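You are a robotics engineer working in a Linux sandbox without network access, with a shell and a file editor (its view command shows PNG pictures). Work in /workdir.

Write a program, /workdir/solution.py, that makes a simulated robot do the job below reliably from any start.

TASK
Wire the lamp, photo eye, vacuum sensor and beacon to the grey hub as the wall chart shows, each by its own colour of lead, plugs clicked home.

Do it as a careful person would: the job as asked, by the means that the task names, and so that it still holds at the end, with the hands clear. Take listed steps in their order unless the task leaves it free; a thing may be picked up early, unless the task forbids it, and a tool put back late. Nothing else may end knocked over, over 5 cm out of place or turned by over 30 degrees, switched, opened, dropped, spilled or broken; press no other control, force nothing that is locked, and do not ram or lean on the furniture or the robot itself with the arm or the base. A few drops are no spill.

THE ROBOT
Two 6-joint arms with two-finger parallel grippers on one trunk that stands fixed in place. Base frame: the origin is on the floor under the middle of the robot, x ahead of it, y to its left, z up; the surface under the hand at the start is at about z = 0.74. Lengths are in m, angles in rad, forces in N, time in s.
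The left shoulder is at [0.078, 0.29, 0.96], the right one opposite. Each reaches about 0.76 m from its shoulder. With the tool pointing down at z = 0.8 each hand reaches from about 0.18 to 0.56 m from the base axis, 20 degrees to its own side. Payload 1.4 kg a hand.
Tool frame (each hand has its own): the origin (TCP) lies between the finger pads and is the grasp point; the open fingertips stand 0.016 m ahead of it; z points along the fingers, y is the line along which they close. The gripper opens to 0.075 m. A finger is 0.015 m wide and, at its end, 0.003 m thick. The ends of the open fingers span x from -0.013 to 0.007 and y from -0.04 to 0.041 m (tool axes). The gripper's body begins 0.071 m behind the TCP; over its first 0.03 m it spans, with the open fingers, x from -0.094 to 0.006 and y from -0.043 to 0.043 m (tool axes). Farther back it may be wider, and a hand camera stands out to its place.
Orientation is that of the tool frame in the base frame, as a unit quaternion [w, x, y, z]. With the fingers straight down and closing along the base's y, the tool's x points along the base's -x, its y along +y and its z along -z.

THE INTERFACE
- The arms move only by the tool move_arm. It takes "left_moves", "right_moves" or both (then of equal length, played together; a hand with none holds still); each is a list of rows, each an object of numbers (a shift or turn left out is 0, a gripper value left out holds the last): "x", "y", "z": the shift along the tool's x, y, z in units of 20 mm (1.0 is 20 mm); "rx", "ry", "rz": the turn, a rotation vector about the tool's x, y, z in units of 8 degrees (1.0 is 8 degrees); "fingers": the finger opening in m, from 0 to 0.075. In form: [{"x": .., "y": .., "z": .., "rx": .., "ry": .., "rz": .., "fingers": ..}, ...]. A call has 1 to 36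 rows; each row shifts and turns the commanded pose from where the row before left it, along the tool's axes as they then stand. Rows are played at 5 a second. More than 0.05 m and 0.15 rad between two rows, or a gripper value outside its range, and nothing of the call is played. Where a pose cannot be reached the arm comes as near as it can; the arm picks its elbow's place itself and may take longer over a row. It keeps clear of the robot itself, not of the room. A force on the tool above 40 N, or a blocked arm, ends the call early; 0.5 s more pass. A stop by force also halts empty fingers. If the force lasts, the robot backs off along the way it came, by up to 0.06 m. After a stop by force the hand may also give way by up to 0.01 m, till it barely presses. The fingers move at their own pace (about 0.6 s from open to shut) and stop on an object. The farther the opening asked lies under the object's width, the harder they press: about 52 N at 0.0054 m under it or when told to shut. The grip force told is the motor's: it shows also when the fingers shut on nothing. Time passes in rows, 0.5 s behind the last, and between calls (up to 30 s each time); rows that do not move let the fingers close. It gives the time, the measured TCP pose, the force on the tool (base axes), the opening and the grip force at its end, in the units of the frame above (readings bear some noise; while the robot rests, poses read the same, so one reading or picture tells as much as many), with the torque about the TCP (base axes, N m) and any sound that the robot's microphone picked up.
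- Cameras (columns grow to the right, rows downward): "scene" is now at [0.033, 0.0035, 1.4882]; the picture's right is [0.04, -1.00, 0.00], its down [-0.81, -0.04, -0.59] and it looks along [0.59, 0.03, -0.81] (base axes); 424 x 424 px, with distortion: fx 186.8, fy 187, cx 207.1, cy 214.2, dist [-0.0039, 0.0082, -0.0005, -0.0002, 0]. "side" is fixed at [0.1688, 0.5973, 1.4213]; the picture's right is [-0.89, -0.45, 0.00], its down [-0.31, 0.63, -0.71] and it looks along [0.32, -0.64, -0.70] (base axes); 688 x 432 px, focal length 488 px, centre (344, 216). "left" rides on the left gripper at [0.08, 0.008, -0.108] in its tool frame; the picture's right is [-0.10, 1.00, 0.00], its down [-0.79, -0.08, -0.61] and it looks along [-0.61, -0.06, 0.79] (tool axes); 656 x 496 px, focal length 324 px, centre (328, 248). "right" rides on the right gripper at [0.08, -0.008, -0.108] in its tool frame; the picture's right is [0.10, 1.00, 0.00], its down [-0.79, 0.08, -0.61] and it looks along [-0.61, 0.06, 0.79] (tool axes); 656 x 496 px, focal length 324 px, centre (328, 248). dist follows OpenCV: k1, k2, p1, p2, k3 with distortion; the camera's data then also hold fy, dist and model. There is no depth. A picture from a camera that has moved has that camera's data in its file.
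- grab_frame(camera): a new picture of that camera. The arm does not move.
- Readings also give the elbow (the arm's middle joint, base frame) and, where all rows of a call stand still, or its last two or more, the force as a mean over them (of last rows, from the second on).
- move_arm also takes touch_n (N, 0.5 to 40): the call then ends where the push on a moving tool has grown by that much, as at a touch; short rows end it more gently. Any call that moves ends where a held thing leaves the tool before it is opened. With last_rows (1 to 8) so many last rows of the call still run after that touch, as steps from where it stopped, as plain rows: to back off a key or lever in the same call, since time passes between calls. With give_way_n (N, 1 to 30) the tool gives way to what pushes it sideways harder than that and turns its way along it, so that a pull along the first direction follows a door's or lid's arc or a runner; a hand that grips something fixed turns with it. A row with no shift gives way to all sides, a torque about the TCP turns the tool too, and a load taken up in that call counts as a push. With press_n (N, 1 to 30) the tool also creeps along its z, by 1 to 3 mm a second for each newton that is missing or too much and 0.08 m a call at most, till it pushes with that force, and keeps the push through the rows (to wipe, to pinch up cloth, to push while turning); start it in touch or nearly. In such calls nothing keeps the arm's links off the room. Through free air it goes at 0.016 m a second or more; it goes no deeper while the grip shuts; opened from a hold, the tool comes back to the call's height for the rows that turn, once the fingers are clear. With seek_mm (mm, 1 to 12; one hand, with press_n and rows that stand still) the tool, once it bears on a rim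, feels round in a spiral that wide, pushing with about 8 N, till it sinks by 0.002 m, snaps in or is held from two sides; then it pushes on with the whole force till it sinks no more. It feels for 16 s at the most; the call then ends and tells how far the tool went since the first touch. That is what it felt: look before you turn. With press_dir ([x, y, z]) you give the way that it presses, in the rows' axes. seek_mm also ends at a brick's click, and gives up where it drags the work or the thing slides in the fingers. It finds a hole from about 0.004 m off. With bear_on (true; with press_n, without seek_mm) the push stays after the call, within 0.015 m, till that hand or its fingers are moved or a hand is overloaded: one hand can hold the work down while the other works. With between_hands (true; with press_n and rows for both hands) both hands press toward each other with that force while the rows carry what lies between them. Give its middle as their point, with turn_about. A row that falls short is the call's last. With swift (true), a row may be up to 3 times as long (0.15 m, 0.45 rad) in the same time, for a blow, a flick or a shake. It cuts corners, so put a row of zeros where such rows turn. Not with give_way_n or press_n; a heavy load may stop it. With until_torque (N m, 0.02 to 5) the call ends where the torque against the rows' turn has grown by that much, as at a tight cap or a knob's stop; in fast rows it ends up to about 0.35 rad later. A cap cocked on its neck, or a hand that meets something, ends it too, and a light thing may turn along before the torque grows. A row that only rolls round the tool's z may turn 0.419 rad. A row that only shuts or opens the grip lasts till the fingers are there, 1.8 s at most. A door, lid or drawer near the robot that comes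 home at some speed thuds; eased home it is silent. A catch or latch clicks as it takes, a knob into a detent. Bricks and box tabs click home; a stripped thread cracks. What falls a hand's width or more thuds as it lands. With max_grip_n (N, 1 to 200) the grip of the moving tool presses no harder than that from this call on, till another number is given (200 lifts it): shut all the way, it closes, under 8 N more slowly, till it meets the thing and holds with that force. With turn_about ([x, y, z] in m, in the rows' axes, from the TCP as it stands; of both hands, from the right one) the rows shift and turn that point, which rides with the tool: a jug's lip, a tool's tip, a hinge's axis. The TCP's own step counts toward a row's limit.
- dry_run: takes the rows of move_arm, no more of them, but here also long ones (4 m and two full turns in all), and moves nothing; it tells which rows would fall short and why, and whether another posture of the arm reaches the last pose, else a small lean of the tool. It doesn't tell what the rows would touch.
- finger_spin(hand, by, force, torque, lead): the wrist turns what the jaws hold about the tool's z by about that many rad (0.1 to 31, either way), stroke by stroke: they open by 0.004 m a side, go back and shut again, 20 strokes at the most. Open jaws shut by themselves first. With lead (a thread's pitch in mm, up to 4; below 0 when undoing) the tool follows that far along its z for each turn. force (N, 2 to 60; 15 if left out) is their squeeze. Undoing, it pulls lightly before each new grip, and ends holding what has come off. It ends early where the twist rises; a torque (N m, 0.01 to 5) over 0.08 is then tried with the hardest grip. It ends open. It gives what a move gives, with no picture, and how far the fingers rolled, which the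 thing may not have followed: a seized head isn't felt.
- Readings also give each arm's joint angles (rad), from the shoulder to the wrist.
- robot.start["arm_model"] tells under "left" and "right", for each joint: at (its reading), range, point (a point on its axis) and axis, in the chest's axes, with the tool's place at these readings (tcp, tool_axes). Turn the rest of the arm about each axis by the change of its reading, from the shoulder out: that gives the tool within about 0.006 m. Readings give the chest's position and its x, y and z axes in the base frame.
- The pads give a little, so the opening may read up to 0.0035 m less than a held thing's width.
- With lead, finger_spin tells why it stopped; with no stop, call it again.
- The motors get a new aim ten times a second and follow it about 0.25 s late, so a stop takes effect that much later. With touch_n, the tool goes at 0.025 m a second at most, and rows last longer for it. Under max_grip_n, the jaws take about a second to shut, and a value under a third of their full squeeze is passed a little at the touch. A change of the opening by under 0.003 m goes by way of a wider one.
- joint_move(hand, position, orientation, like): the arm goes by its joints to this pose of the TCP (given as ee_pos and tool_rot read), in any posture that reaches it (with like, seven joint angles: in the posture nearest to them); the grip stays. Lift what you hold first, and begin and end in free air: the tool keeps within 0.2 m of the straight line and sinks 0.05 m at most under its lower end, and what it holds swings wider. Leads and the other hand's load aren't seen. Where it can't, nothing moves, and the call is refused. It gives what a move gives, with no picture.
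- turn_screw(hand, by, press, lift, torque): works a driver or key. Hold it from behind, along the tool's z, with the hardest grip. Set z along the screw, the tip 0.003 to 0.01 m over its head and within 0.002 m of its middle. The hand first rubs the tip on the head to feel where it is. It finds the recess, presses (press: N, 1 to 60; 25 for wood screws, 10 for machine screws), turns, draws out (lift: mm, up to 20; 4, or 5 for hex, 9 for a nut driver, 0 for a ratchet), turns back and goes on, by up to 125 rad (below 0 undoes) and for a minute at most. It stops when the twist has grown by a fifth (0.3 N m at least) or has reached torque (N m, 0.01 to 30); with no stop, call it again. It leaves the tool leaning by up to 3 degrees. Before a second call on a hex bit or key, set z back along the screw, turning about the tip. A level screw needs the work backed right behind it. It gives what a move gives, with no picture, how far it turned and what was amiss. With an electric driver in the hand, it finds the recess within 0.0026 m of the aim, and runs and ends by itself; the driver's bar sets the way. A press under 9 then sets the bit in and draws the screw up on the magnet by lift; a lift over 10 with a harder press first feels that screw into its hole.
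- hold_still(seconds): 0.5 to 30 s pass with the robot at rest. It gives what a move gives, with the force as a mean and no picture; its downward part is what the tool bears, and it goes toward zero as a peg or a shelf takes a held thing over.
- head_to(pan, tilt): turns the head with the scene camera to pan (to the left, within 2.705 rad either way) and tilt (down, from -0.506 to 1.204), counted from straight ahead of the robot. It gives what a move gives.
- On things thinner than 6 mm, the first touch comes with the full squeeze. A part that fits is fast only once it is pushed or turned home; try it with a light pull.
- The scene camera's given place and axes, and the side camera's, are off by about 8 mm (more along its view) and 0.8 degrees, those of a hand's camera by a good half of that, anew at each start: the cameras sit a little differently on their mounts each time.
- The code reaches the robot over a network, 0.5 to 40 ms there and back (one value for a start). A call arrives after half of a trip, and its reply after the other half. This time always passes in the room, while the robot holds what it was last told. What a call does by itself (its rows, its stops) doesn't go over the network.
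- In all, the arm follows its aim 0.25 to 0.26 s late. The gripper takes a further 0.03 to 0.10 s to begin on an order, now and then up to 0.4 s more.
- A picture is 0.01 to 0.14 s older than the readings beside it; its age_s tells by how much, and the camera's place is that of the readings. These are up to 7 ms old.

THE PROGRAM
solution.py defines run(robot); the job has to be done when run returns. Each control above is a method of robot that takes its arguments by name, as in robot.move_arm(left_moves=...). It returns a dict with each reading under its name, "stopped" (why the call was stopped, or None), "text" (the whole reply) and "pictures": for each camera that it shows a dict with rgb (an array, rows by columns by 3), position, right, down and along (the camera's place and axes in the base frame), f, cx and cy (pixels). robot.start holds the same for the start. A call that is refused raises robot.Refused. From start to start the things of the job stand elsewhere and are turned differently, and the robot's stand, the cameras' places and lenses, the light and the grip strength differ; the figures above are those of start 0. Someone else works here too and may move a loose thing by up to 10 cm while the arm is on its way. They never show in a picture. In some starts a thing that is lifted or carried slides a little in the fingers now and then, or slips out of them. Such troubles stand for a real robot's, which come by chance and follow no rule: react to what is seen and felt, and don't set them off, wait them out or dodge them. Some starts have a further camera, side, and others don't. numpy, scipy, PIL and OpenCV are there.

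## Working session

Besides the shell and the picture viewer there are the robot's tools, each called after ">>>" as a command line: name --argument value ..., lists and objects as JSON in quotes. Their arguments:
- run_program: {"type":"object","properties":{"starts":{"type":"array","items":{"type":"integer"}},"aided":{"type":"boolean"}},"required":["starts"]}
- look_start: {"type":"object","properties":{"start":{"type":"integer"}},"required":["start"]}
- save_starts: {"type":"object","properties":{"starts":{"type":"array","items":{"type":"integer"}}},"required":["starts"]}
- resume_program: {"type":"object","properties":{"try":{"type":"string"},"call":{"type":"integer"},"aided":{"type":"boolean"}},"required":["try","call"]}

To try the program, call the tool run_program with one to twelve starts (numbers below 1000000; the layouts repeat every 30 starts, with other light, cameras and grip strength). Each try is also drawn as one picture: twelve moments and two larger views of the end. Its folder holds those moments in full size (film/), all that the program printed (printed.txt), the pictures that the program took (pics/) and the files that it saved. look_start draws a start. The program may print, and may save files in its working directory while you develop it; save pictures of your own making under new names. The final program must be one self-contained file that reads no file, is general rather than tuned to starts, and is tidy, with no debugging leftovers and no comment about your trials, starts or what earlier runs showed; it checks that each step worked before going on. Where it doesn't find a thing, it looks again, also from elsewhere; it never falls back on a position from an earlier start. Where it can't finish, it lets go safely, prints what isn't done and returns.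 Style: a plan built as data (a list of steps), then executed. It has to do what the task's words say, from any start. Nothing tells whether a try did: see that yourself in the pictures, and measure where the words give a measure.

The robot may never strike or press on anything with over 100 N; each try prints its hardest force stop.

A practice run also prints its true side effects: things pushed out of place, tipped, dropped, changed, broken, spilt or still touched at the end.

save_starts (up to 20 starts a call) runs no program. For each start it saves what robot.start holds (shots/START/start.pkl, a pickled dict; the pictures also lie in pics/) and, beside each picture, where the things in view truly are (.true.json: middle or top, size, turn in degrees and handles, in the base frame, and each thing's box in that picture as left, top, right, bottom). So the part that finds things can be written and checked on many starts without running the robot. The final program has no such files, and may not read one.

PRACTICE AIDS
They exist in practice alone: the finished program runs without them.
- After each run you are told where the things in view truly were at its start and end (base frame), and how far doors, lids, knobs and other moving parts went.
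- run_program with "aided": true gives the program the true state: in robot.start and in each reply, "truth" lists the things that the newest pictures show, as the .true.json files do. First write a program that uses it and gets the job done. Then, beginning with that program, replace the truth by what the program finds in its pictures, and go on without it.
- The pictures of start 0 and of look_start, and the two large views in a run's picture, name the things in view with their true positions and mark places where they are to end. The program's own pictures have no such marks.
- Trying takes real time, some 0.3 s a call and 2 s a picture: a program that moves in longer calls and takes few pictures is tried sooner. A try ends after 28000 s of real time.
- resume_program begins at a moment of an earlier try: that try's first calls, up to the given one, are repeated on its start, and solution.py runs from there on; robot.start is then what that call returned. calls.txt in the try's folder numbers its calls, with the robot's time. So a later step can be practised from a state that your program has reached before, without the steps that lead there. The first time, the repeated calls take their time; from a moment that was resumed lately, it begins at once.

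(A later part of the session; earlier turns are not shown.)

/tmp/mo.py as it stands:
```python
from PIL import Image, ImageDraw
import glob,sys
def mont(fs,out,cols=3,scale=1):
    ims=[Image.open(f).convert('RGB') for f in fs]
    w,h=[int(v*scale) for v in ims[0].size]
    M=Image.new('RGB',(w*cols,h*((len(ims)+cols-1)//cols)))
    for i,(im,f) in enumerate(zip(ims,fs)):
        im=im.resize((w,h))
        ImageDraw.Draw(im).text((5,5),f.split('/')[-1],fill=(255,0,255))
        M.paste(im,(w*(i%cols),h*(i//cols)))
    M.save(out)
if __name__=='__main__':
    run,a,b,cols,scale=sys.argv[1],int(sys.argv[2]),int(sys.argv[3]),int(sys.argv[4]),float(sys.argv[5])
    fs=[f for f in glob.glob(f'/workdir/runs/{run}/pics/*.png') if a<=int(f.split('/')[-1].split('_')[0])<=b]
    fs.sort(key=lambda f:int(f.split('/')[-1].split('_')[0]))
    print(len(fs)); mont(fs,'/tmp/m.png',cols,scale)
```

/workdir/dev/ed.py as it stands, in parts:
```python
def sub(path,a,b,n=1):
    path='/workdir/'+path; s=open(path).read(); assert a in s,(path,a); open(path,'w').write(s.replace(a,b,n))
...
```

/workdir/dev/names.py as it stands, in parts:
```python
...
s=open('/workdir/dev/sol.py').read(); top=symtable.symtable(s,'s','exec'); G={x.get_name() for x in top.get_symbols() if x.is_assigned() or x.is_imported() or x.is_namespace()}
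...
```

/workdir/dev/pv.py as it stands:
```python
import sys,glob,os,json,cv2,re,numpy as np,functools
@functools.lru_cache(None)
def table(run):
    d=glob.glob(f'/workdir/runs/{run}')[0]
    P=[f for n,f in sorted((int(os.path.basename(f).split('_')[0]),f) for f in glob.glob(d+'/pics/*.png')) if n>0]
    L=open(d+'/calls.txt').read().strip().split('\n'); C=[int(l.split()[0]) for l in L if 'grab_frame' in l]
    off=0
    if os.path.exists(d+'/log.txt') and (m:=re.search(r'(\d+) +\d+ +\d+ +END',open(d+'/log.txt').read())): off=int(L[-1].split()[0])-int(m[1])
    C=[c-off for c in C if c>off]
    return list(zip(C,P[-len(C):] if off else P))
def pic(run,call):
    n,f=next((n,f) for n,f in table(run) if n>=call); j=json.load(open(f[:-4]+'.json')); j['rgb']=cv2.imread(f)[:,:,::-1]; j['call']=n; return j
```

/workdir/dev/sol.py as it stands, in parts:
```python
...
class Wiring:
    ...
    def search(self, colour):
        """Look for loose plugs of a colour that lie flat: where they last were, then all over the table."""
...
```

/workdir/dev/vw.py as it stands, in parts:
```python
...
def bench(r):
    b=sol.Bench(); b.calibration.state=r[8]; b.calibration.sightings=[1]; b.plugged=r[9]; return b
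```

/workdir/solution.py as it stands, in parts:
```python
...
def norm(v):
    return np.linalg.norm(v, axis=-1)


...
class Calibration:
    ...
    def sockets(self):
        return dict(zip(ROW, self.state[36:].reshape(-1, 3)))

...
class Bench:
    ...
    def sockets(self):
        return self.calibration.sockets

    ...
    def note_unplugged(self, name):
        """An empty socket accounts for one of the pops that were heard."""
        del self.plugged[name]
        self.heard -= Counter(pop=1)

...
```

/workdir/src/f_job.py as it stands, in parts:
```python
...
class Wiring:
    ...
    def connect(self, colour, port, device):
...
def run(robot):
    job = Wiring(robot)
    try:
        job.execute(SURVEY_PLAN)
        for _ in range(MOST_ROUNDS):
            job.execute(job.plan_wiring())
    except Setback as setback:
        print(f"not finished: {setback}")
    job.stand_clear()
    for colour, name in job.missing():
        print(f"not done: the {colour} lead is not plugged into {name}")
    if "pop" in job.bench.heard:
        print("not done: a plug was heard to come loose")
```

View /tmp/m.png

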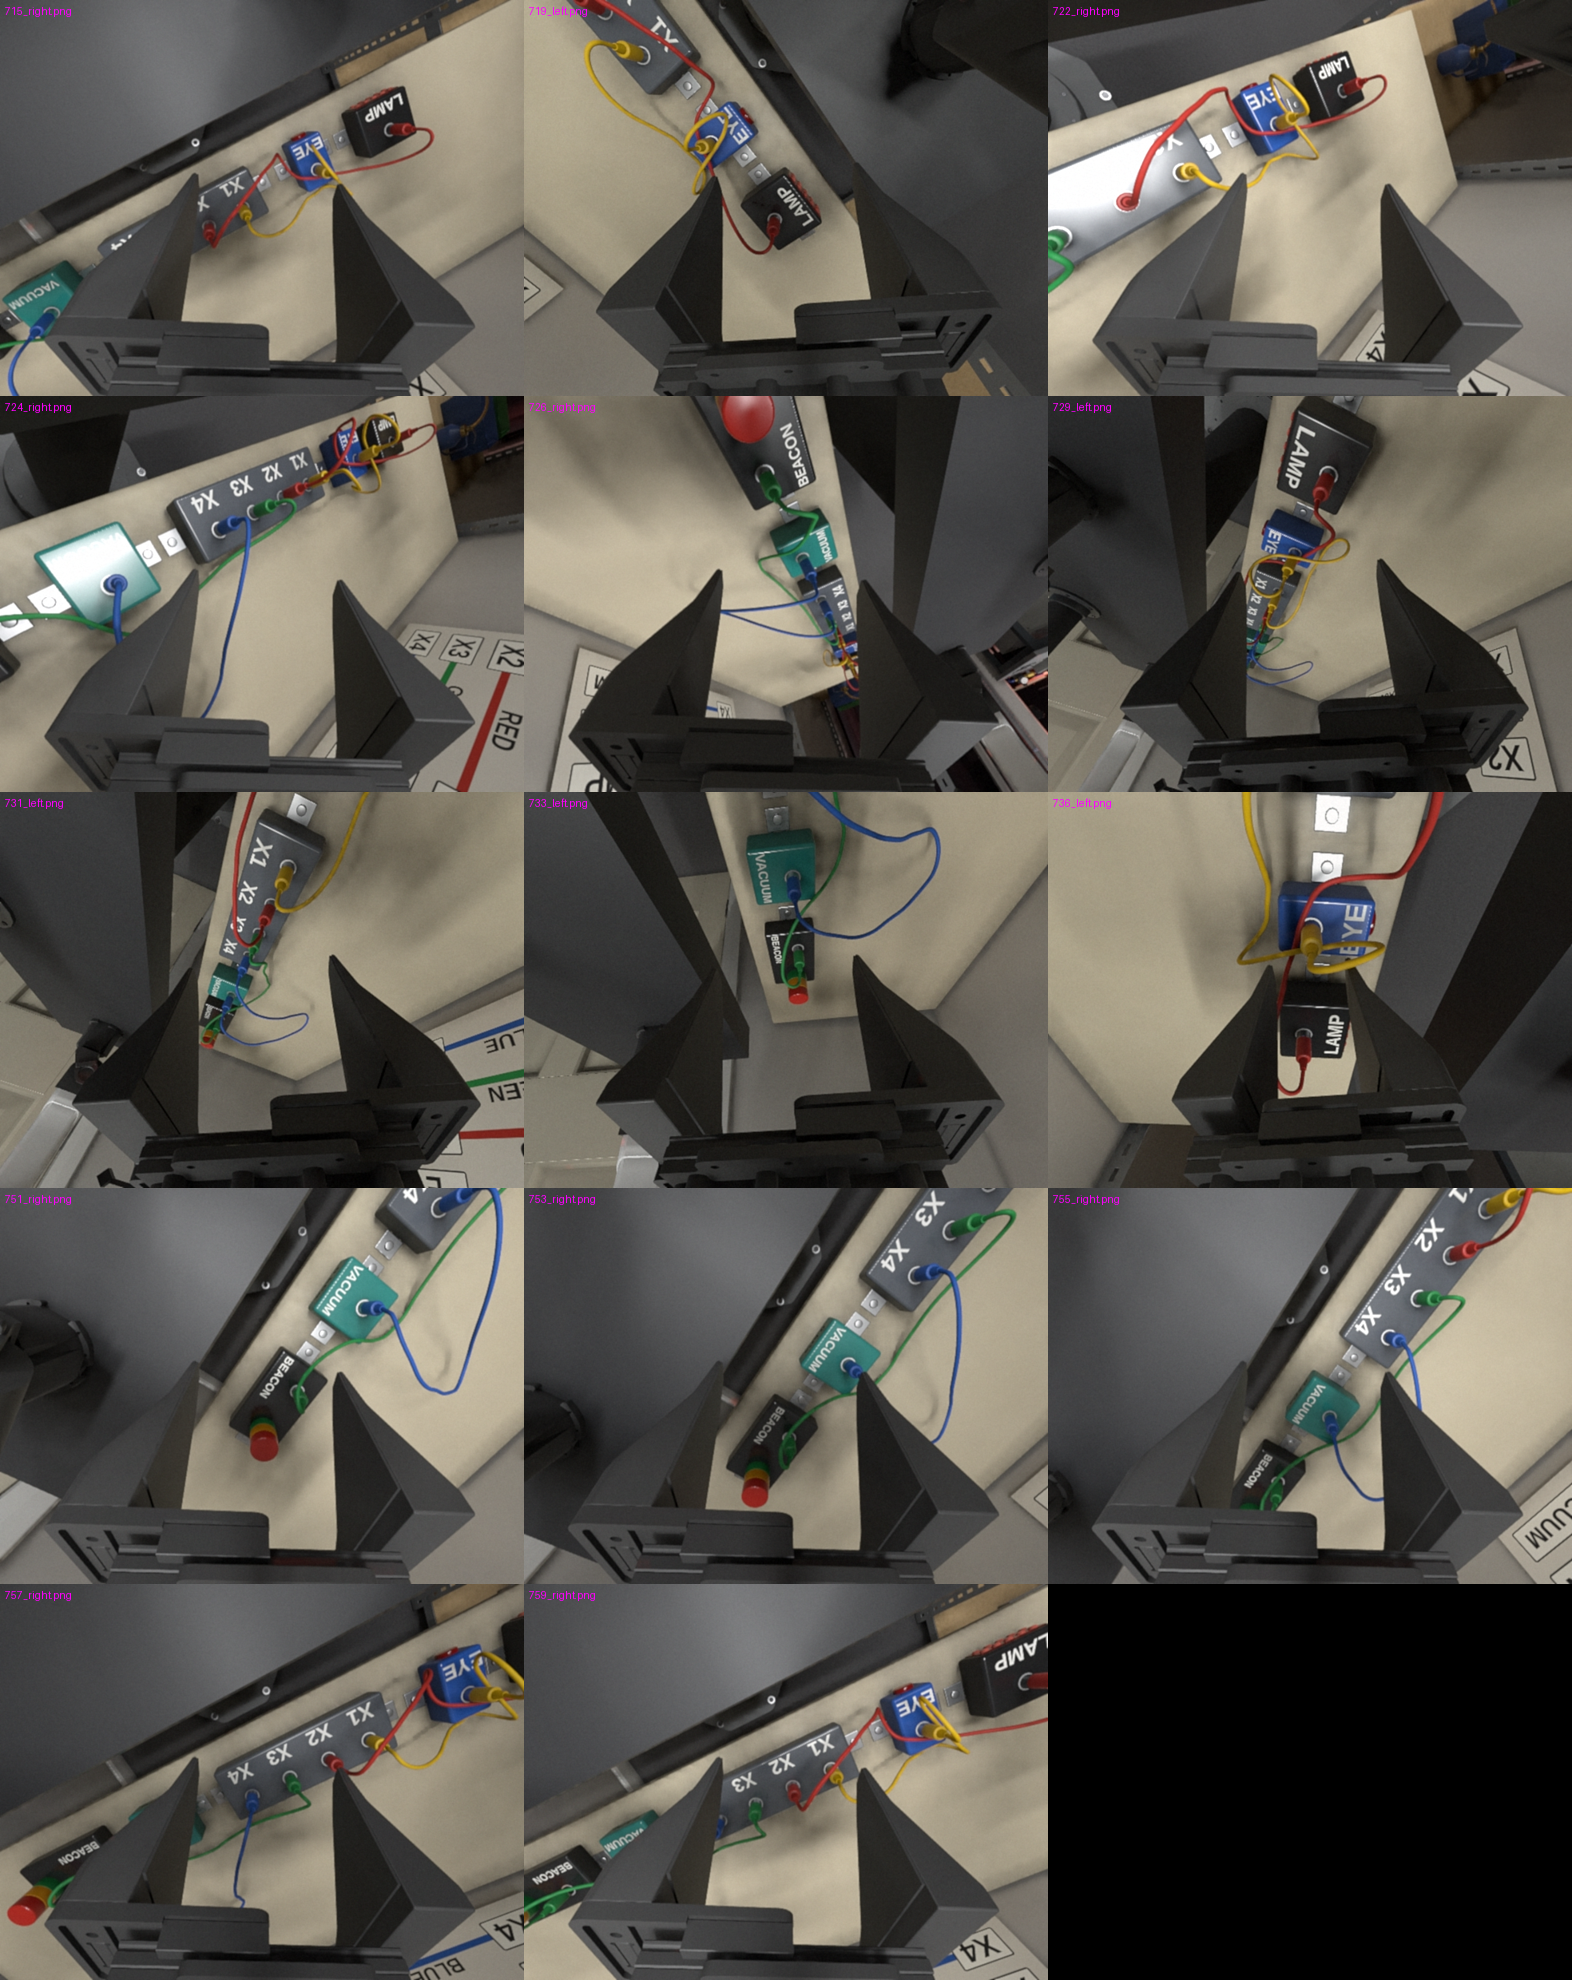

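```bash
cd /workdir; python3 - <<'E'
import re,glob,numpy as np
rows=[]
for d in sorted(glob.glob('runs/0[456]*_start*/log.txt')):
    L=open(d).read().split('\n')
    for i,l in enumerate(L[:-4]):
        m=re.search(r'grasp (\w+) .* a (-?\d+) roll (-?\d+) \[(.*?)\]',l)
        if m:
            f=re.search(r'fit share ([\d.]+) moved \[(.*?)\]',L[i+1])
            if f and float(f[1])>.45:
                z=float(m[4].split()[2])*1000+float(f[2].split()[2])-746.9
                nxt=' | '.join(re.sub(r'^\s*\d+\s+\d+\s+\d+\s+','',x)[:60] for x in L[i+2:i+5] if 'setback' in x or 'grip' in x or 'held' in x)
                rows.append((z,d[5:18],m[1],m[2],m[3],f[1],nxt))
z=np.array([r[0] for r in rows]); print(len(z),np.percentile(z,[1,5,25,50,75,95,99]).round(1))
for r in sorted(rows)[::-1][:22]: print('%.1f'%r[0],*r[1:])
E
```

```text
1392 [-8.1 -6.2 -3.7 -2.3 -1.   1.6  5.5]
14.4 045_start237/ right -105 24 0.54 setback: the green plug is no longer where it was
13.8 045_start221/ left -70 -8 0.54 grip left w 15.1 F [-0.1  0.4  1.8] at [0.27  0.153 0.759] z | setback: the fingers did not close on the green plug alone
9.5 045_start237/ right 125 8 0.88 setback: the fingers have come down on something
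8.4 045_start221/ left -90 -24 0.82 grip left w 13.3 F [-1.   0.6  6.4] at [0.263 0.129 0.758] z
7.9 045_start220/ right -90 -24 0.95 grip right w 13.3 F [0.1 0.2 1.7] at [ 0.529 -0.176  0.759]  | held right a -66.7 s 12.8 off -0.7 w 13.3
7.4 060_start417/ right 125 8 0.79 setback: the right hand is held back
7.2 060_start417/ right 125 8 0.83 setback: the right hand is held back
6.5 049_start251/ right 111 -16 0.89 grip right w 13.2 F [-0.6 -2.5  6.7] at [0.274 0.031 0.761] 
6.2 042_start200/ right 90 -16 0.46 setback: the green plug is no longer where it was
6.1 045_start237/ right -105 24 0.89 setback: the right arm cannot go on
6.0 040_start42/l right 111 0 0.93 grip right w 13.3 F [ 0.4 -0.   2.4] at [0.358 0.024 0.757] 
5.8 040_start67/l left -90 -16 1.00 grip left w 12.6 F [-0.   0.2  2.1] at [0.446 0.154 0.761] z
5.7 042_start196/ right 111 0 1.00 grip right w 13.3 F [ 0.1 -0.2  0.5] at [0.41  0.008 0.757] 
5.6 049_start241/ right 90 -16 0.93 grip right w 13.0 F [1.3 0.  3.1] at [ 0.246 -0.019  0.76 ] 
5.5 040_start67/l left -90 0 0.92 grip left w 12.9 F [-1.1  0.8  1.3] at [0.438 0.182 0.76 ] z | held left a -67.8 s 19.0 off -4.9 w 12.9
5.4 040_start67/l left -90 0 0.97 grip left w 12.6 F [0.2 0.3 0.8] at [0.423 0.173 0.761] z [  | held left a -67.5 s 19.3 off -6.5 w 12.6
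5.1 045_start221/ left -105 -16 0.85 setback: the left hand is held back
5.0 040_start42/l right 111 0 0.96 grip right w 12.9 F [-0.3 -0.4  0.6] at [ 0.356 -0.018  0.76
4.9 055_start357/ right 125 8 0.75 grip right w 3.8 F [-2.6 -3.9  2.6] at [0.415 0.204 0.762] z | setback: the fingers did not close on the red plug alone
4.9 050_start274/ left -90 -8 0.97 grip left w 12.7 F [ 0.   0.3 -0.1] at [ 0.428 -0.05   0.761 | held left a -72.9 s 17.8 off -4.4 w 12.7
4.8 056_start362/ left -90 -16 1.00 grip left w 13.1 F [-3.9  1.3  0.6] at [0.53  0.12  0.759] z | held left a -82.0 s 16.4 off -1.5 w 13.1
4.7 040_start67/l left -90 0 0.97 grip left w 12.9 F [-1.2  0.5  0.4] at [0.428 0.168 0.759] z | held left a -70.2 s 15.1 off -2.6 w 12.9
```

```bash
cd /workdir; cat > dev/e.py <<'E'
from ed import *
sub('src/f_job.py','''    if "pop" in job.bench.heard:
        print("not done: a plug was heard to come loose")''','''    if job.unchecked or "pop" in job.bench.heard:
        print("not done: a plug may have come loose since the last check")''')
E
(cd dev; python3 e.py); dev/build.sh final; python3 dev/names.py; rm -rf src_v17; cp -r src src_v17
cat > /tmp/flow.py <<'E'
import sys,importlib.util,types
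for path in ('/workdir/final_v16.py','/workdir/solution.py'):
    spec=importlib.util.spec_from_file_location('s',path); S=importlib.util.module_from_spec(spec); sys.modules['s']=S; spec.loader.exec_module(S)
    W=S.Wiring; log=[]; high={'X3':.003}
    start={f'{h}_{k}':v for h in S.SIDE for k,v in dict(tool_rot=[0,0,1,0],ee_pos=[.3,0,.96],width=.075).items()}; start['time']=0
    W.find_row=W.calibrate=W.stand_clear=W.note_empty=lambda *a:None
    W.read_chart=lambda s:setattr(s.bench,'chart',{'red':('X2','lamp'),'yellow':('X1','eye'),'green':('X3','beacon'),'blue':('X4','vacuum')})
    W.reluctance=lambda s,c,p,d:{p:0,d:1}; W.loops_on_robot=lambda s:[]; W.look_down_on=lambda s,*a:s
    def adv(s,c,so): n=next(iter(so)); s.bench.plugged[n]=c; log.append('seat '+n)
    W.advance=adv
    S.plug_rise=lambda job,c,sock:high.get(min(job.bench.sockets,key=lambda n:S.norm(job.bench.sockets[n]-sock)),0)
    _i=W.inspect; W.inspect=lambda s,_i=_i:(log.append('inspect'),_i(s))[1]
    def press(s,n):
        log.append('press '+n); del high[n]
        if n=='X3': s.bench.note_unplugged(n); high['X2']=.003; s.connect('green','X3','beacon')
    W.press_again=press
    S.run(types.SimpleNamespace(start=start)); print(path,log[8:],'still high:',high)
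E
python3 /tmp/flow.py; grep -nE "open\(|pickle|imwrite|sys\.|truth" solution.py; tail -32 solution.py
```

```text
2102 lines; longest 130
/workdir/final_v16.py ['inspect', 'press X3', 'seat X3'] still high: {'X2': 0.003}
/workdir/solution.py ['inspect', 'press X3', 'seat X3', 'inspect', 'press X2'] still high: {}
763:    def in_the_open(self, view, places):
773:        return places[self.in_the_open(view, places)]
1655:        pieces = [Plug(colour, places[k], directions[k]) for k in np.flatnonzero(bench.in_the_open(view, places))]
        """
        def rank(colour):
            places = [plug.centre[0] for plug in self.bench.lying if plug.colour == colour]
            return self.bench.narrow(self.bench.chart[colour][0]), min(places, default=np.inf)

        colours = sorted(dict(self.missing()), key=rank)
        steps = [step for colour in colours for step in (("connect", colour, *self.bench.chart[colour]), ("secure", False))]
        return steps + [("tidy",), ("secure", bool(steps) or self.unchecked), ("tidy",), ("secure", False)]

    def stand_clear(self):
        for arm in self.arms + self.arms[:1]:
            with suppress(Setback):
                arm.park(0.1)

    def execute(self, plan):
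        for name, *arguments in plan:
            getattr(self, name)(*arguments)


def run(robot):
    job = Wiring(robot)
    try:
        job.execute(SURVEY_PLAN)
        for _ in range(MOST_ROUNDS):
            job.execute(job.plan_wiring())
    except Setback as setback:
        print(f"not finished: {setback}")
    job.stand_clear()
    for colour, name in job.missing():
        print(f"not done: the {colour} lead is not plugged into {name}")
    if job.unchecked or "pop" in job.bench.heard:
        print("not done: a plug may have come loose since the last check")
```

>>> run_program --starts '[434,435,436,437,438,439,440,441,442,443,444,445]'

```text
start 434: the program ran to its end; ended at 734 s after 523 calls; force stops 0; side effects: none; picture: runs/061_start434/film.png
truly, at the start (base frame, m): yellow lead middle [0.453, -0.188, 0.742]; yellow plug middle [0.489, -0.058, 0.747], turned -23.0 degrees; yellow plug middle [0.448, -0.053, 0.747], turned -109.0 degrees; red lead middle [0.467, 0.212, 0.742]; red plug middle [0.47, 0.077, 0.747], turned 139.0 degrees; red plug middle [0.429, 0.082, 0.747], turned 22.0 degrees; green lead middle [0.536, 0.308, 0.742]; green plug middle [0.572, 0.178, 0.747], turned 179.0 degrees; green plug middle [0.53, 0.173, 0.747], turned 28.0 degrees; blue lead middle [0.566, -0.128, 0.742]; blue plug middle [0.577, 0.007, 0.747], turned -9.0 degrees; blue plug middle [0.535, 0.004, 0.747], turned -165.0 degrees
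truly, at the end (base frame, m): yellow lead middle [0.292, 0.198, 0.811]; yellow plug middle [0.374, 0.145, 0.789], turned -49.0 degrees; yellow plug middle [0.375, 0.255, 0.796], turned -5.0 degrees; red lead middle [0.419, 0.242, 0.803]; red plug middle [0.375, 0.37, 0.796], turned -140.0 degrees; red plug middle [0.375, 0.095, 0.788], turned -170.0 degrees; green lead middle [0.332, -0.102, 0.848]; green plug middle [0.375, -0.238, 0.786], turned 74.0 degrees; green plug middle [0.375, 0.045, 0.788], turned 19.0 degrees; blue lead middle [0.345, -0.111, 0.811]; blue plug middle [0.375, -0.12, 0.792], turned -39.0 degrees; blue plug middle [0.375, -0.005, 0.788], turned 138.0 degrees

start 435: the program ran to its end; ended at 896 s after 668 calls; force stops 0; side effects: none; picture: runs/061_start435/film.png
truly, at the start (base frame, m): yellow lead middle [0.473, -0.163, 0.744]; yellow plug middle [0.421, -0.039, 0.748], turned 103.0 degrees; yellow plug middle [0.384, -0.062, 0.748], turned 116.0 degrees; red lead middle [0.407, 0.297, 0.742]; red plug middle [0.426, 0.164, 0.747], turned 171.0 degrees; red plug middle [0.384, 0.164, 0.747], turned 30.0 degrees; green lead middle [0.471, 0.19, 0.743]; green plug middle [0.424, 0.092, 0.747], turned 175.0 degrees; green plug middle [0.382, 0.092, 0.747], turned 16.0 degrees; blue lead middle [0.423, -0.156, 0.743]; blue plug middle [0.516, -0.058, 0.748], turned 121.0 degrees; blue plug middle [0.484, -0.035, 0.747], turned 151.0 degrees
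truly, at the end (base frame, m): yellow lead middle [0.323, 0.129, 0.831]; yellow plug middle [0.325, 0.145, 0.789], turned 42.0 degrees; yellow plug middle [0.325, 0.255, 0.796], turned -171.0 degrees; red lead middle [0.347, 0.235, 0.797]; red plug middle [0.324, 0.095, 0.789], turned -168.0 degrees; red plug middle [0.325, 0.37, 0.796], turned -106.0 degrees; green lead middle [0.331, -0.121, 0.798]; green plug middle [0.325, -0.238, 0.786], turned -105.0 degrees; green plug middle [0.326, 0.045, 0.789], turned -107.0 degrees; blue lead middle [0.312, -0.042, 0.821]; blue plug middle [0.325, -0.12, 0.792], turned 152.0 degrees; blue plug middle [0.325, -0.005, 0.788], turned -80.0 degrees
setback: the yellow plug is no longer where it was
setback: the right hand is held back
setback: the right hand is held back
setback: the right hand is held back
setback: the blue plug is no longer where it was

start 436: the program ran to its end; ended at 856 s after 606 calls; force stops 0; side effects: none; picture: runs/061_start436/film.png
truly, at the start (base frame, m): yellow lead middle [0.383, -0.224, 0.742]; yellow plug middle [0.428, -0.103, 0.747], turned -34.0 degrees; yellow plug middle [0.389, -0.087, 0.747], turned -65.0 degrees; red lead middle [0.427, 0.121, 0.742]; red plug middle [0.434, -0.014, 0.747], turned 154.0 degrees; red plug middle [0.393, -0.01, 0.747], turned 12.0 degrees; green lead middle [0.578, 0.269, 0.742]; green plug middle [0.538, 0.138, 0.747], turned 145.0 degrees; green plug middle [0.503, 0.16, 0.747], turned -23.0 degrees; blue lead middle [0.574, -0.211, 0.742]; blue plug middle [0.535, -0.081, 0.747], turned 12.0 degrees; blue plug middle [0.497, -0.099, 0.747], turned -144.0 degrees
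truly, at the end (base frame, m): yellow lead middle [0.392, 0.126, 0.808]; yellow plug middle [0.325, 0.095, 0.789], turned 113.0 degrees; yellow plug middle [0.325, 0.205, 0.796], turned 101.0 degrees; red lead middle [0.32, 0.18, 0.822]; red plug middle [0.325, 0.045, 0.788], turned -171.0 degrees; red plug middle [0.325, 0.32, 0.796], turned -105.0 degrees; green lead middle [0.345, -0.152, 0.795]; green plug middle [0.325, -0.288, 0.786], turned 140.0 degrees; green plug middle [0.326, -0.005, 0.789], turned -105.0 degrees; blue lead middle [0.386, -0.145, 0.807]; blue plug middle [0.325, -0.054, 0.788], turned -12.0 degrees; blue plug middle [0.325, -0.17, 0.792], turned 112.0 degrees
setback: the left hand is held back
setback: the fingers did not close on the blue plug alone

start 437: the program ran to its end; ended at 852 s after 626 calls; force stops 0; side effects: none; picture: runs/061_start437/film.png
truly, at the start (base frame, m): yellow lead middle [0.291, -0.187, 0.742]; yellow plug middle [0.341, -0.064, 0.747], turned -27.0 degrees; yellow plug middle [0.301, -0.05, 0.747], turned -76.0 degrees; red lead middle [0.317, 0.305, 0.742]; red plug middle [0.343, 0.172, 0.747], turned 23.0 degrees; red plug middle [0.3, 0.173, 0.747], turned 28.0 degrees; green lead middle [0.345, 0.178, 0.743]; green plug middle [0.33, 0.039, 0.747], turned -10.0 degrees; green plug middle [0.293, 0.059, 0.747], turned -9.0 degrees; blue lead middle [0.444, -0.15, 0.742]; blue plug middle [0.453, -0.015, 0.747], turned -8.0 degrees; blue plug middle [0.411, -0.019, 0.747], turned -164.0 degrees
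truly, at the end (base frame, m): yellow lead middle [0.299, 0.178, 0.816]; yellow plug middle [0.225, 0.256, 0.796], turned 59.0 degrees; yellow plug middle [0.225, 0.145, 0.788], turned 110.0 degrees; red lead middle [0.244, 0.24, 0.806]; red plug middle [0.224, 0.096, 0.789], turned 88.0 degrees; red plug middle [0.225, 0.37, 0.796], turned -85.0 degrees; green lead middle [0.241, -0.101, 0.797]; green plug middle [0.224, -0.238, 0.787], turned 180.0 degrees; green plug middle [0.224, 0.045, 0.789], turned -78.0 degrees; blue lead middle [0.283, -0.101, 0.806]; blue plug middle [0.225, -0.004, 0.788], turned 5.0 degrees; blue plug middle [0.225, -0.12, 0.792], turned 89.0 degrees
setback: the yellow plug is no longer where it was

start 438: the program ran to its end; ended at 939 s after 664 calls; force stops 0; side effects: none; picture: runs/061_start438/film.png
truly, at the start (base frame, m): yellow lead middle [0.439, -0.177, 0.742]; yellow plug middle [0.434, -0.042, 0.747], turned -6.0 degrees; yellow plug middle [0.393, -0.05, 0.747], turned -91.0 degrees; red lead middle [0.387, 0.237, 0.742]; red plug middle [0.416, 0.105, 0.747], turned 163.0 degrees; red plug middle [0.374, 0.103, 0.747], turned 21.0 degrees; green lead middle [0.554, 0.201, 0.742]; green plug middle [0.511, 0.074, 0.747], turned 145.0 degrees; green plug middle [0.474, 0.093, 0.747], turned -5.0 degrees; blue lead middle [0.519, -0.211, 0.742]; blue plug middle [0.555, -0.081, 0.747], turned -20.0 degrees; blue plug middle [0.513, -0.076, 0.747], turned -176.0 degrees
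truly, at the end (base frame, m): yellow lead middle [0.399, 0.122, 0.828]; yellow plug middle [0.325, 0.206, 0.796], turned 80.0 degrees; yellow plug middle [0.325, 0.095, 0.789], turned 118.0 degrees; red lead middle [0.323, 0.178, 0.822]; red plug middle [0.324, 0.045, 0.788], turned -161.0 degrees; red plug middle [0.325, 0.32, 0.796], turned -117.0 degrees; green lead middle [0.35, -0.149, 0.803]; green plug middle [0.325, -0.288, 0.786], turned 112.0 degrees; green plug middle [0.325, -0.005, 0.788], turned -109.0 degrees; blue lead middle [0.376, -0.153, 0.81]; blue plug middle [0.324, -0.055, 0.79], turned -47.0 degrees; blue plug middle [0.325, -0.171, 0.793], turned 98.0 degrees
setback: the left hand is held back
setback: the left hand is held back
setback: the fingers did not close on the blue plug alone
setback: the right arm cannot go on

start 439: the program ran to its end; ended at 853 s after 588 calls; force stops 0; side effects: none; picture: runs/061_start439/film.png
truly, at the start (base frame, m): yellow lead middle [0.432, -0.217, 0.742]; yellow plug middle [0.482, -0.098, 0.747], turned -36.0 degrees; yellow plug middle [0.444, -0.08, 0.747], turned -74.0 degrees; red lead middle [0.465, 0.226, 0.744]; red plug middle [0.481, 0.09, 0.748], turned -115.0 degrees; red plug middle [0.433, 0.096, 0.747], turned 176.0 degrees; green lead middle [0.469, 0.11, 0.742]; green plug middle [0.551, 0.003, 0.747], turned 150.0 degrees; green plug middle [0.514, -0.017, 0.747], turned 58.0 degrees; blue lead middle [0.61, -0.21, 0.742]; blue plug middle [0.599, -0.075, 0.747], turned 1.0 degrees; blue plug middle [0.558, -0.085, 0.747], turned -156.0 degrees
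truly, at the end (base frame, m): yellow lead middle [0.391, 0.068, 0.793]; yellow plug middle [0.374, 0.155, 0.796], turned 152.0 degrees; yellow plug middle [0.375, 0.045, 0.788], turned 2.0 degrees; red lead middle [0.408, 0.154, 0.793]; red plug middle [0.375, 0.27, 0.796], turned -104.0 degrees; red plug middle [0.375, -0.005, 0.788], turned -165.0 degrees; green lead middle [0.333, -0.201, 0.849]; green plug middle [0.375, -0.338, 0.786], turned 82.0 degrees; green plug middle [0.375, -0.055, 0.788], turned 26.0 degrees; blue lead middle [0.305, -0.188, 0.8]; blue plug middle [0.374, -0.22, 0.792], turned -11.0 degrees; blue plug middle [0.375, -0.105, 0.788], turned 23.0 degrees
setback: the plug does not click home in eye

start 440: the program ran to its end; ended at 988 s after 707 calls; force stops 0; side effects: none; picture: runs/061_start440/film.png
truly, at the start (base frame, m): yellow lead middle [0.409, -0.219, 0.742]; yellow plug middle [0.436, -0.086, 0.747], turned -19.0 degrees; yellow plug middle [0.394, -0.085, 0.747], turned -104.0 degrees; red lead middle [0.397, 0.129, 0.743]; red plug middle [0.433, 0.008, 0.747], turned -173.0 degrees; red plug middle [0.395, -0.008, 0.747], turned 31.0 degrees; green lead middle [0.444, 0.242, 0.742]; green plug middle [0.458, 0.108, 0.747], turned 170.0 degrees; green plug middle [0.416, 0.11, 0.747], turned 20.0 degrees; blue lead middle [0.584, -0.06, 0.742]; blue plug middle [0.542, 0.07, 0.747], turned 27.0 degrees; blue plug middle [0.506, 0.047, 0.747], turned -144.0 degrees
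truly, at the end (base frame, m): yellow lead middle [0.335, 0.176, 0.798]; yellow plug middle [0.325, 0.095, 0.788], turned 113.0 degrees; yellow plug middle [0.325, 0.205, 0.796], turned 69.0 degrees; red lead middle [0.337, 0.186, 0.799]; red plug middle [0.325, 0.045, 0.788], turned 128.0 degrees; red plug middle [0.325, 0.32, 0.796], turned -104.0 degrees; green lead middle [0.337, -0.154, 0.794]; green plug middle [0.325, -0.288, 0.786], turned 99.0 degrees; green plug middle [0.324, -0.006, 0.789], turned -110.0 degrees; blue lead middle [0.382, -0.152, 0.805]; blue plug middle [0.325, -0.055, 0.788], turned -33.0 degrees; blue plug middle [0.325, -0.17, 0.792], turned 103.0 degrees
setback: the right arm cannot go on
setback: the yellow plug is no longer where it was

start 441: the program ran to its end; ended at 740 s after 536 calls; force stops 0; side effects: none; picture: runs/061_start441/film.png
truly, at the start (base frame, m): yellow lead middle [0.38, -0.122, 0.744]; yellow plug middle [0.379, 0.016, 0.747], turned 19.0 degrees; yellow plug middle [0.342, -0.003, 0.747], turned 21.0 degrees; red lead middle [0.345, 0.218, 0.742]; red plug middle [0.371, 0.088, 0.747], turned 178.0 degrees; red plug middle [0.33, 0.082, 0.747], turned 16.0 degrees; green lead middle [0.456, 0.293, 0.742]; green plug middle [0.461, 0.158, 0.747], turned 166.0 degrees; green plug middle [0.419, 0.163, 0.747], turned 16.0 degrees; blue lead middle [0.396, -0.198, 0.742]; blue plug middle [0.448, -0.073, 0.747], turned -32.0 degrees; blue plug middle [0.407, -0.063, 0.747], turned 176.0 degrees
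truly, at the end (base frame, m): yellow lead middle [0.34, 0.125, 0.82]; yellow plug middle [0.275, 0.205, 0.796], turned -4.0 degrees; yellow plug middle [0.275, 0.095, 0.788], turned 98.0 degrees; red lead middle [0.276, 0.177, 0.818]; red plug middle [0.275, 0.045, 0.788], turned 175.0 degrees; red plug middle [0.275, 0.32, 0.796], turned -105.0 degrees; green lead middle [0.29, -0.154, 0.805]; green plug middle [0.274, -0.288, 0.787], turned 130.0 degrees; green plug middle [0.276, -0.005, 0.789], turned -102.0 degrees; blue lead middle [0.338, -0.151, 0.803]; blue plug middle [0.275, -0.055, 0.788], turned 57.0 degrees; blue plug middle [0.275, -0.17, 0.792], turned 109.0 degrees

start 442: the program ran to its end; ended at 863 s after 600 calls; force stops 0; side effects: none; picture: runs/061_start442/film.png
truly, at the start (base frame, m): yellow lead middle [0.458, -0.222, 0.742]; yellow plug middle [0.49, -0.091, 0.747], turned -21.0 degrees; yellow plug middle [0.448, -0.087, 0.747], turned -107.0 degrees; red lead middle [0.444, 0.214, 0.743]; red plug middle [0.481, 0.086, 0.747], turned -169.0 degrees; red plug middle [0.441, 0.079, 0.747], turned 19.0 degrees; green lead middle [0.528, 0.254, 0.742]; green plug middle [0.572, 0.113, 0.747], turned 152.0 degrees; green plug middle [0.527, 0.136, 0.747], turned -156.0 degrees; blue lead middle [0.571, -0.182, 0.742]; blue plug middle [0.57, -0.047, 0.747], turned -3.0 degrees; blue plug middle [0.528, -0.054, 0.747], turned -159.0 degrees
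truly, at the end (base frame, m): yellow lead middle [0.301, 0.153, 0.807]; yellow plug middle [0.375, 0.205, 0.796], turned -152.0 degrees; yellow plug middle [0.374, 0.095, 0.789], turned -14.0 degrees; red lead middle [0.339, 0.189, 0.8]; red plug middle [0.375, 0.32, 0.796], turned 46.0 degrees; red plug middle [0.375, 0.045, 0.788], turned -178.0 degrees; green lead middle [0.333, -0.151, 0.847]; green plug middle [0.375, -0.288, 0.786], turned 88.0 degrees; green plug middle [0.375, -0.005, 0.788], turned 56.0 degrees; blue lead middle [0.311, -0.127, 0.791]; blue plug middle [0.375, -0.17, 0.792], turned -103.0 degrees; blue plug middle [0.374, -0.055, 0.789], turned 15.0 degrees
setback: the red plug is no longer where it was
setback: the red plug is no longer where it was
setback: the red plug is no longer where it was

start 443: the program ran to its end; ended at 754 s after 552 calls; force stops 0; side effects: none; picture: runs/061_start443/film.png
truly, at the start (base frame, m): yellow lead middle [0.421, -0.095, 0.742]; yellow plug middle [0.437, 0.039, 0.747], turned -37.0 degrees; yellow plug middle [0.395, 0.037, 0.747], turned -73.0 degrees; red lead middle [0.444, 0.255, 0.745]; red plug middle [0.427, 0.122, 0.747], turned -12.0 degrees; red plug middle [0.38, 0.142, 0.747], turned 147.0 degrees; green lead middle [0.494, 0.234, 0.744]; green plug middle [0.551, 0.11, 0.747], turned 18.0 degrees; green plug middle [0.509, 0.101, 0.747], turned 15.0 degrees; blue lead middle [0.48, -0.161, 0.742]; blue plug middle [0.522, -0.032, 0.747], turned -19.0 degrees; blue plug middle [0.48, -0.025, 0.747], turned -180.0 degrees
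truly, at the end (base frame, m): yellow lead middle [0.386, 0.194, 0.841]; yellow plug middle [0.325, 0.255, 0.796], turned 19.0 degrees; yellow plug middle [0.325, 0.145, 0.788], turned 52.0 degrees; red lead middle [0.337, 0.226, 0.797]; red plug middle [0.325, 0.095, 0.788], turned 19.0 degrees; red plug middle [0.325, 0.37, 0.796], turned 78.0 degrees; green lead middle [0.326, -0.111, 0.807]; green plug middle [0.325, -0.238, 0.786], turned 145.0 degrees; green plug middle [0.326, 0.045, 0.789], turned -110.0 degrees; blue lead middle [0.392, -0.098, 0.803]; blue plug middle [0.325, -0.005, 0.788], turned 78.0 degrees; blue plug middle [0.325, -0.12, 0.792], turned 108.0 degrees

start 444: the program ran to its end; ended at 1383 s after 1013 calls; force stops 0; side effects: none; picture: runs/061_start444/film.png
truly, at the start (base frame, m): yellow lead middle [0.435, -0.109, 0.742]; yellow plug middle [0.48, 0.014, 0.747], turned -28.0 degrees; yellow plug middle [0.441, 0.028, 0.747], turned -71.0 degrees; red lead middle [0.437, 0.248, 0.742]; red plug middle [0.476, 0.122, 0.747], turned -176.0 degrees; red plug middle [0.436, 0.111, 0.747], turned 22.0 degrees; green lead middle [0.592, 0.324, 0.742]; green plug middle [0.612, 0.19, 0.747], turned 172.0 degrees; green plug middle [0.57, 0.191, 0.747], turned 22.0 degrees; blue lead middle [0.605, -0.063, 0.742]; blue plug middle [0.594, 0.071, 0.747], turned 1.0 degrees; blue plug middle [0.553, 0.062, 0.747], turned -156.0 degrees
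truly, at the end (base frame, m): yellow lead middle [0.415, 0.296, 0.804]; yellow plug middle [0.375, 0.305, 0.796], turned -161.0 degrees; yellow plug middle [0.374, 0.195, 0.79], turned 175.0 degrees; red lead middle [0.342, 0.287, 0.793]; red plug middle [0.375, 0.42, 0.796], turned 60.0 degrees; red plug middle [0.375, 0.145, 0.788], turned -170.0 degrees; green lead middle [0.318, -0.035, 0.812]; green plug middle [0.375, -0.188, 0.786], turned -117.0 degrees; green plug middle [0.375, 0.095, 0.788], turned -3.0 degrees; blue lead middle [0.346, -0.064, 0.81]; blue plug middle [0.375, -0.07, 0.792], turned -33.0 degrees; blue plug middle [0.375, 0.045, 0.788], turned 162.0 degrees
setback: the fingers have come down on something
setback: the fingers have come down on something
setback: the left hand is held back
setback: the left hand is held back
setback: the plug does not click home in X1
setback: the left hand is held back
setback: the left hand is held back
setback: the fingers have come down on something
setback: the right hand is held back
setback: the fingers have come down on something
setback: the right hand is held back
setback: the fingers have come down on something
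setback: the left hand is held back
setback: the left hand is held back
setback: the blue plug is no longer where it was

start 445: the program ran to its end; ended at 1362 s after 922 calls; force stops 1, the hardest at 40 N; side effects: none; picture: runs/061_start445/film.png
truly, at the start (base frame, m): yellow lead middle [0.425, -0.118, 0.752]; yellow plug middle [0.455, 0.01, 0.747], turned 169.0 degrees; yellow plug middle [0.417, 0.016, 0.747], turned -178.0 degrees; red lead middle [0.472, 0.277, 0.742]; red plug middle [0.486, 0.142, 0.747], turned 157.0 degrees; red plug middle [0.444, 0.145, 0.747], turned 15.0 degrees; green lead middle [0.634, 0.282, 0.742]; green plug middle [0.597, 0.151, 0.747], turned 145.0 degrees; green plug middle [0.561, 0.173, 0.747], turned -22.0 degrees; blue lead middle [0.474, -0.079, 0.75]; blue plug middle [0.547, 0.038, 0.747], turned 147.0 degrees; blue plug middle [0.514, 0.037, 0.747], turned 171.0 degrees
truly, at the end (base frame, m): yellow lead middle [0.386, 0.205, 0.798]; yellow plug middle [0.374, 0.305, 0.796], turned -38.0 degrees; yellow plug middle [0.375, 0.195, 0.788], turned -64.0 degrees; red lead middle [0.431, 0.285, 0.799]; red plug middle [0.375, 0.42, 0.796], turned -130.0 degrees; red plug middle [0.375, 0.144, 0.789], turned -173.0 degrees; green lead middle [0.33, -0.029, 0.805]; green plug middle [0.375, -0.187, 0.786], turned 177.0 degrees; green plug middle [0.375, 0.095, 0.788], turned -38.0 degrees; blue lead middle [0.316, 0.013, 0.822]; blue plug middle [0.375, 0.045, 0.788], turned -177.0 degrees; blue plug middle [0.375, -0.069, 0.793], turned -79.0 degrees
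setback: the left hand is held back
setback: the fingers did not close on the yellow plug alone
setback: the yellow plug is no longer where it was
setback: the yellow lead offers no hold
setback: the yellow lead offers no hold
setback: the plug has left X1
setback: the left camera does not make out the offered plug
setback: the left camera does not make out the offered plug
setback: the left camera does not make out the offered plug
setback: stopped in row 1 (left hand): the force on the tool passed its limit at 40 N (the readings are from after the stop); the commanded pose is now the measured one
```

```bash
cd /workdir; cp solution.py final_v17.py; python3 - <<'E'
import re,glob
for d in sorted(glob.glob('runs/0[56]*_start*/log.txt')):
    L=open(d).read().split('\n'); rises={}; pops=0
    for i,l in enumerate(L):
        if ' rises ' in l:
            w=l.split('rises')[1].split(); rises=dict(zip(w[::2],w[1::2]))
        if 'TEXT' in l and 'pop' in l: pops+=1
        m=re.search(r'> press_again (\w+)',l)
        if m and float(rises.get(m[1],0))>=0.8:
            seg=[]
            for x in L[i+1:i+25]:
                if '> press_again' in x or 'let_go' in x or 'setback' in x: break
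                seg.append(x)
            pins=[re.search(r'pin \[(.*?)\]',x)[1].split()[2] for x in seg if 'exert' in x]
            print(d[5:17],m[1],rises.get(m[1]),'pops before',pops,'heard',[re.findall('snap|pop',x) for x in seg if 'TEXT' in x],pins)
E
grep -h "heard" runs/060_*/log.txt runs/05*/log.txt | sed 's/.*TEXT//; s/[0-9.]\+/N/g' | sort | uniq -c | sort -rn | head; ls runs/061_start438/pics/*.png | sed 's/.*\///; s/.png//' | tail -32 | tr '\n' ' '; echo; ls runs/061_start444/pics/*.png | sed 's/.*\///; s/.png//' | sort -n | tail -20 | tr '\n' ' '; cat dev/vw.py
```

```text
053_start312 X3 5.0 pops before 0 heard [] ['2.9', '-2.2', '-3.2', '-0.5']
055_start337 X2 2.0 pops before 0 heard [] ['-2.', '-3.6', '-5.9', '-0.4']
055_start341 beacon 2.5 pops before 0 heard [] ['3.4', '2.7', '1.6', '3.6']
055_start359 beacon 1.9 pops before 0 heard [] ['3.2', '2.7', '1.', '3.3']
056_start362 X3 0.9 pops before 0 heard [] ['-0.6', '-2.4', '-5.', '0.9']
056_start366 X3 2.4 pops before 1 heard [] ['-4.8', '-5.5', '-6.9', '-3.9']
056_start366 beacon 1.7 pops before 1 heard [] ['3.5', '2.3', '1.1', '4.']
056_start368 X1 3.9 pops before 0 heard [['pop']] ['-2.8', '-5.3', '-11.5', '-8.2']
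056_start368 vacuum 0.9 pops before 1 heard [] ['-1.8', '-2.8', '-6.6', '-1.3']
056_start368 X4 0.9 pops before 1 heard [] ['0.2', '-0.7', '-2.4', '1.']
056_start370 X3 1.8 pops before 1 heard [] ['0.3', '-1.4', '-3.5', '2.']
056_start371 beacon 3.1 pops before 1 heard [] ['4.4', '2.9', '2.4', '3.9']
056_start371 X3 1.2 pops before 1 heard [] ['1.5', '0.3', '-1.2', '2.3']
057_start368 X3 1.5 pops before 1 heard [] ['-0.6', '-1.4', '-2.9', '0.5']
058_start375 eye 0.8 pops before 0 heard [] ['0.9', '0.2', '-3.8', '1.3']
058_start376 eye 2.2 pops before 1 heard [] ['6.5', '2.1', '-1.8', '3.']
058_start376 X3 1.1 pops before 1 heard [] ['-0.8', '-1.8', '-3.2', '0.1']
058_start389 beacon 0.9 pops before 0 heard [] ['4.4', '3.4', '2.', '4.4']
058_start401 beacon 1.1 pops before 0 heard [] ['0.8', '0.2', '-0.6', '1.1']
060_start417 X2 1.5 pops before 0 heard [] ['3.9', '1.2', '-2.7', '3.5']
060_start417 X4 1.3 pops before 0 heard [] ['-0.', '-0.3', '-0.9', '0.2']
060_start417 lamp 0.9 pops before 0 heard [] ['3.7', '2.6', '0.6', '4.6']
060_start419 beacon 0.9 pops before 0 heard [] ['2.9', '2.5', '1.2', '3.3']
060_start426 beacon 0.8 pops before 0 heard [] ['1.4', '0.7', '-1.', '1.8']
060_start428 X1 1.4 pops before 0 heard [] ['-1.1', '-2.7', '-3.4', '-1.9']
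060_start430 X3 1.1 pops before 0 heard [] ['0.6', '-1.2', '-3.6', '2.']
060_start431 beacon 2.6 pops before 0 heard [] ['2.4', '1.6', '0.9', '2.7']
060_start431 lamp 1.0 pops before 0 heard [[]] ['0.8', '-0.8', '-0.6', '1.4']
060_start432 eye 0.8 pops before 0 heard [] ['-3.9', '-4.5', '-7.4', '-3.7']
060_start433 X4 0.9 pops before 0 heard [] ['1.4', '0.1', '-1.2', '1.4']
    577  ['heard: snap']
      6  ['heard: pop']
      3  ['heard: thud']
      2  ["right hand out of reach, approached as far as the arm can: row N (row N: the arm would meet the robot's body; short by N m and N rad)", 'heard: snap']
      2  ["left hand out of reach, approached as far as the arm can: row N (row N: the arm would meet the robot's body; short by N m and N rad)", 'heard: snap']
      1  ['heard: snap', 'stopped in row N (right hand): the force on the tool passed its limit at N N (the readings are from after the stop); the commanded pose is now the measured one']
      1  ['heard: snap', 'stopped in row N (left hand): the force on the tool passed its limit at N N (the readings are from after the stop); the commanded pose is now the measured one']
      1  ['heard: pop, pop']
555_left 564_left 566_left 570_right 572_right 586_right 588_right 601_right 603_right 606_left 609_left 620_left 623_right 626_right 633_right 637_right 639_right 641_right 644_right 688_right 690_right 692_right 694_right 696_right 698_right 702_left 705_right 707_right 709_right 712_left 714_left 716_left 
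955_left 969_left 971_left 992_left 995_left 999_left 1001_left 1004_left 1016_left 1018_left 1022_right 1024_right 1037_right 1039_right 1059_left 1062_right 1064_right 1067_left 1069_left 1071_left import sys,pickle,numpy as np
sys.path.insert(0,'/workdir/dev')
from pv import pic
import sol
def recs(run,kind='view'):
    f=open(f'/workdir/runs/{run}/views.pkl','rb'); out=[]
    while True:
        try: r=pickle.load(f)
        except Exception: return out
        if r[0]==kind: out.append(r)
def view(run,r):
    v=sol.View(pic(run,r[1]),r[3],r[4]); v.hide_hand(*r[5],r[6]); return v
def bench(r):
    b=sol.Bench(); b.calibration.state=r[8]; b.calibration.sightings=[1]; b.plugged=r[9]; return b
```

```bash
cd /workdir; python3 /tmp/mo.py 061_start438 705 716 3 1; cp /tmp/m.png /tmp/m438.png; python3 /tmp/mo.py 061_start444 1059 1071 3 1; cp /tmp/m.png /tmp/m444.png; tail -4 runs/061_start438/calls.txt runs/061_start444/calls.txt 2>/dev/null || (tail -n 4 runs/061_start438/calls.txt; tail -n 4 runs/061_start444/calls.txt); for s in 438 444; do ls runs/061_start$s/pics/*.png | sed 's/.*\///; s/.png//' | sort -n | head -40 | tr '\n' ' '; echo; done; cat dev/pv.py
```

```text
6
6
661 933.0 s move_arm
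662 933.0 s grab_frame
663 937.1 s move_arm
664 938.8 s move_arm
1010 1377.0 s move_arm
1011 1377.0 s grab_frame
1012 1381.0 s move_arm
1013 1382.9 s move_arm
000_left 000_right 000_scene 000_side 004_left 008_right 012_left 016_right 019_right 022_right 024_right 027_right 029_right 032_right 035_right 037_right 040_right 042_right 045_right 047_right 052_left 054_left 057_left 060_left 062_left 065_left 067_left 070_left 072_left 075_left 077_left 080_left 082_left 084_left 087_left 091_right 094_right 104_right 107_right 111_left 
000_left 000_right 000_scene 000_side 004_left 008_right 012_left 017_right 019_right 021_right 024_right 026_right 029_right 031_right 034_right 036_right 038_right 041_right 043_right 048_left 050_left 053_left 055_left 058_left 061_left 063_left 066_left 068_left 071_left 073_left 076_left 078_left 081_left 083_left 085_left 089_right 093_right 105_right 107_right 112_left 
import sys,glob,os,json,cv2,re,numpy as np,functools
@functools.lru_cache(None)
def table(run):
    d=glob.glob(f'/workdir/runs/{run}')[0]
    P=[f for n,f in sorted((int(os.path.basename(f).split('_')[0]),f) for f in glob.glob(d+'/pics/*.png')) if n>0]
    L=open(d+'/calls.txt').read().strip().split('\n'); C=[int(l.split()[0]) for l in L if 'grab_frame' in l]
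    off=0
    if os.path.exists(d+'/log.txt') and (m:=re.search(r'(\d+) +\d+ +\d+ +END',open(d+'/log.txt').read())): off=int(L[-1].split()[0])-int(m[1])
    C=[c-off for c in C if c>off]
    return list(zip(C,P[-len(C):] if off else P))
def pic(run,call):
    n,f=next((n,f) for n,f in table(run) if n>=call); j=json.load(open(f[:-4]+'.json')); j['rgb']=cv2.imread(f)[:,:,::-1]; j['call']=n; return j
```

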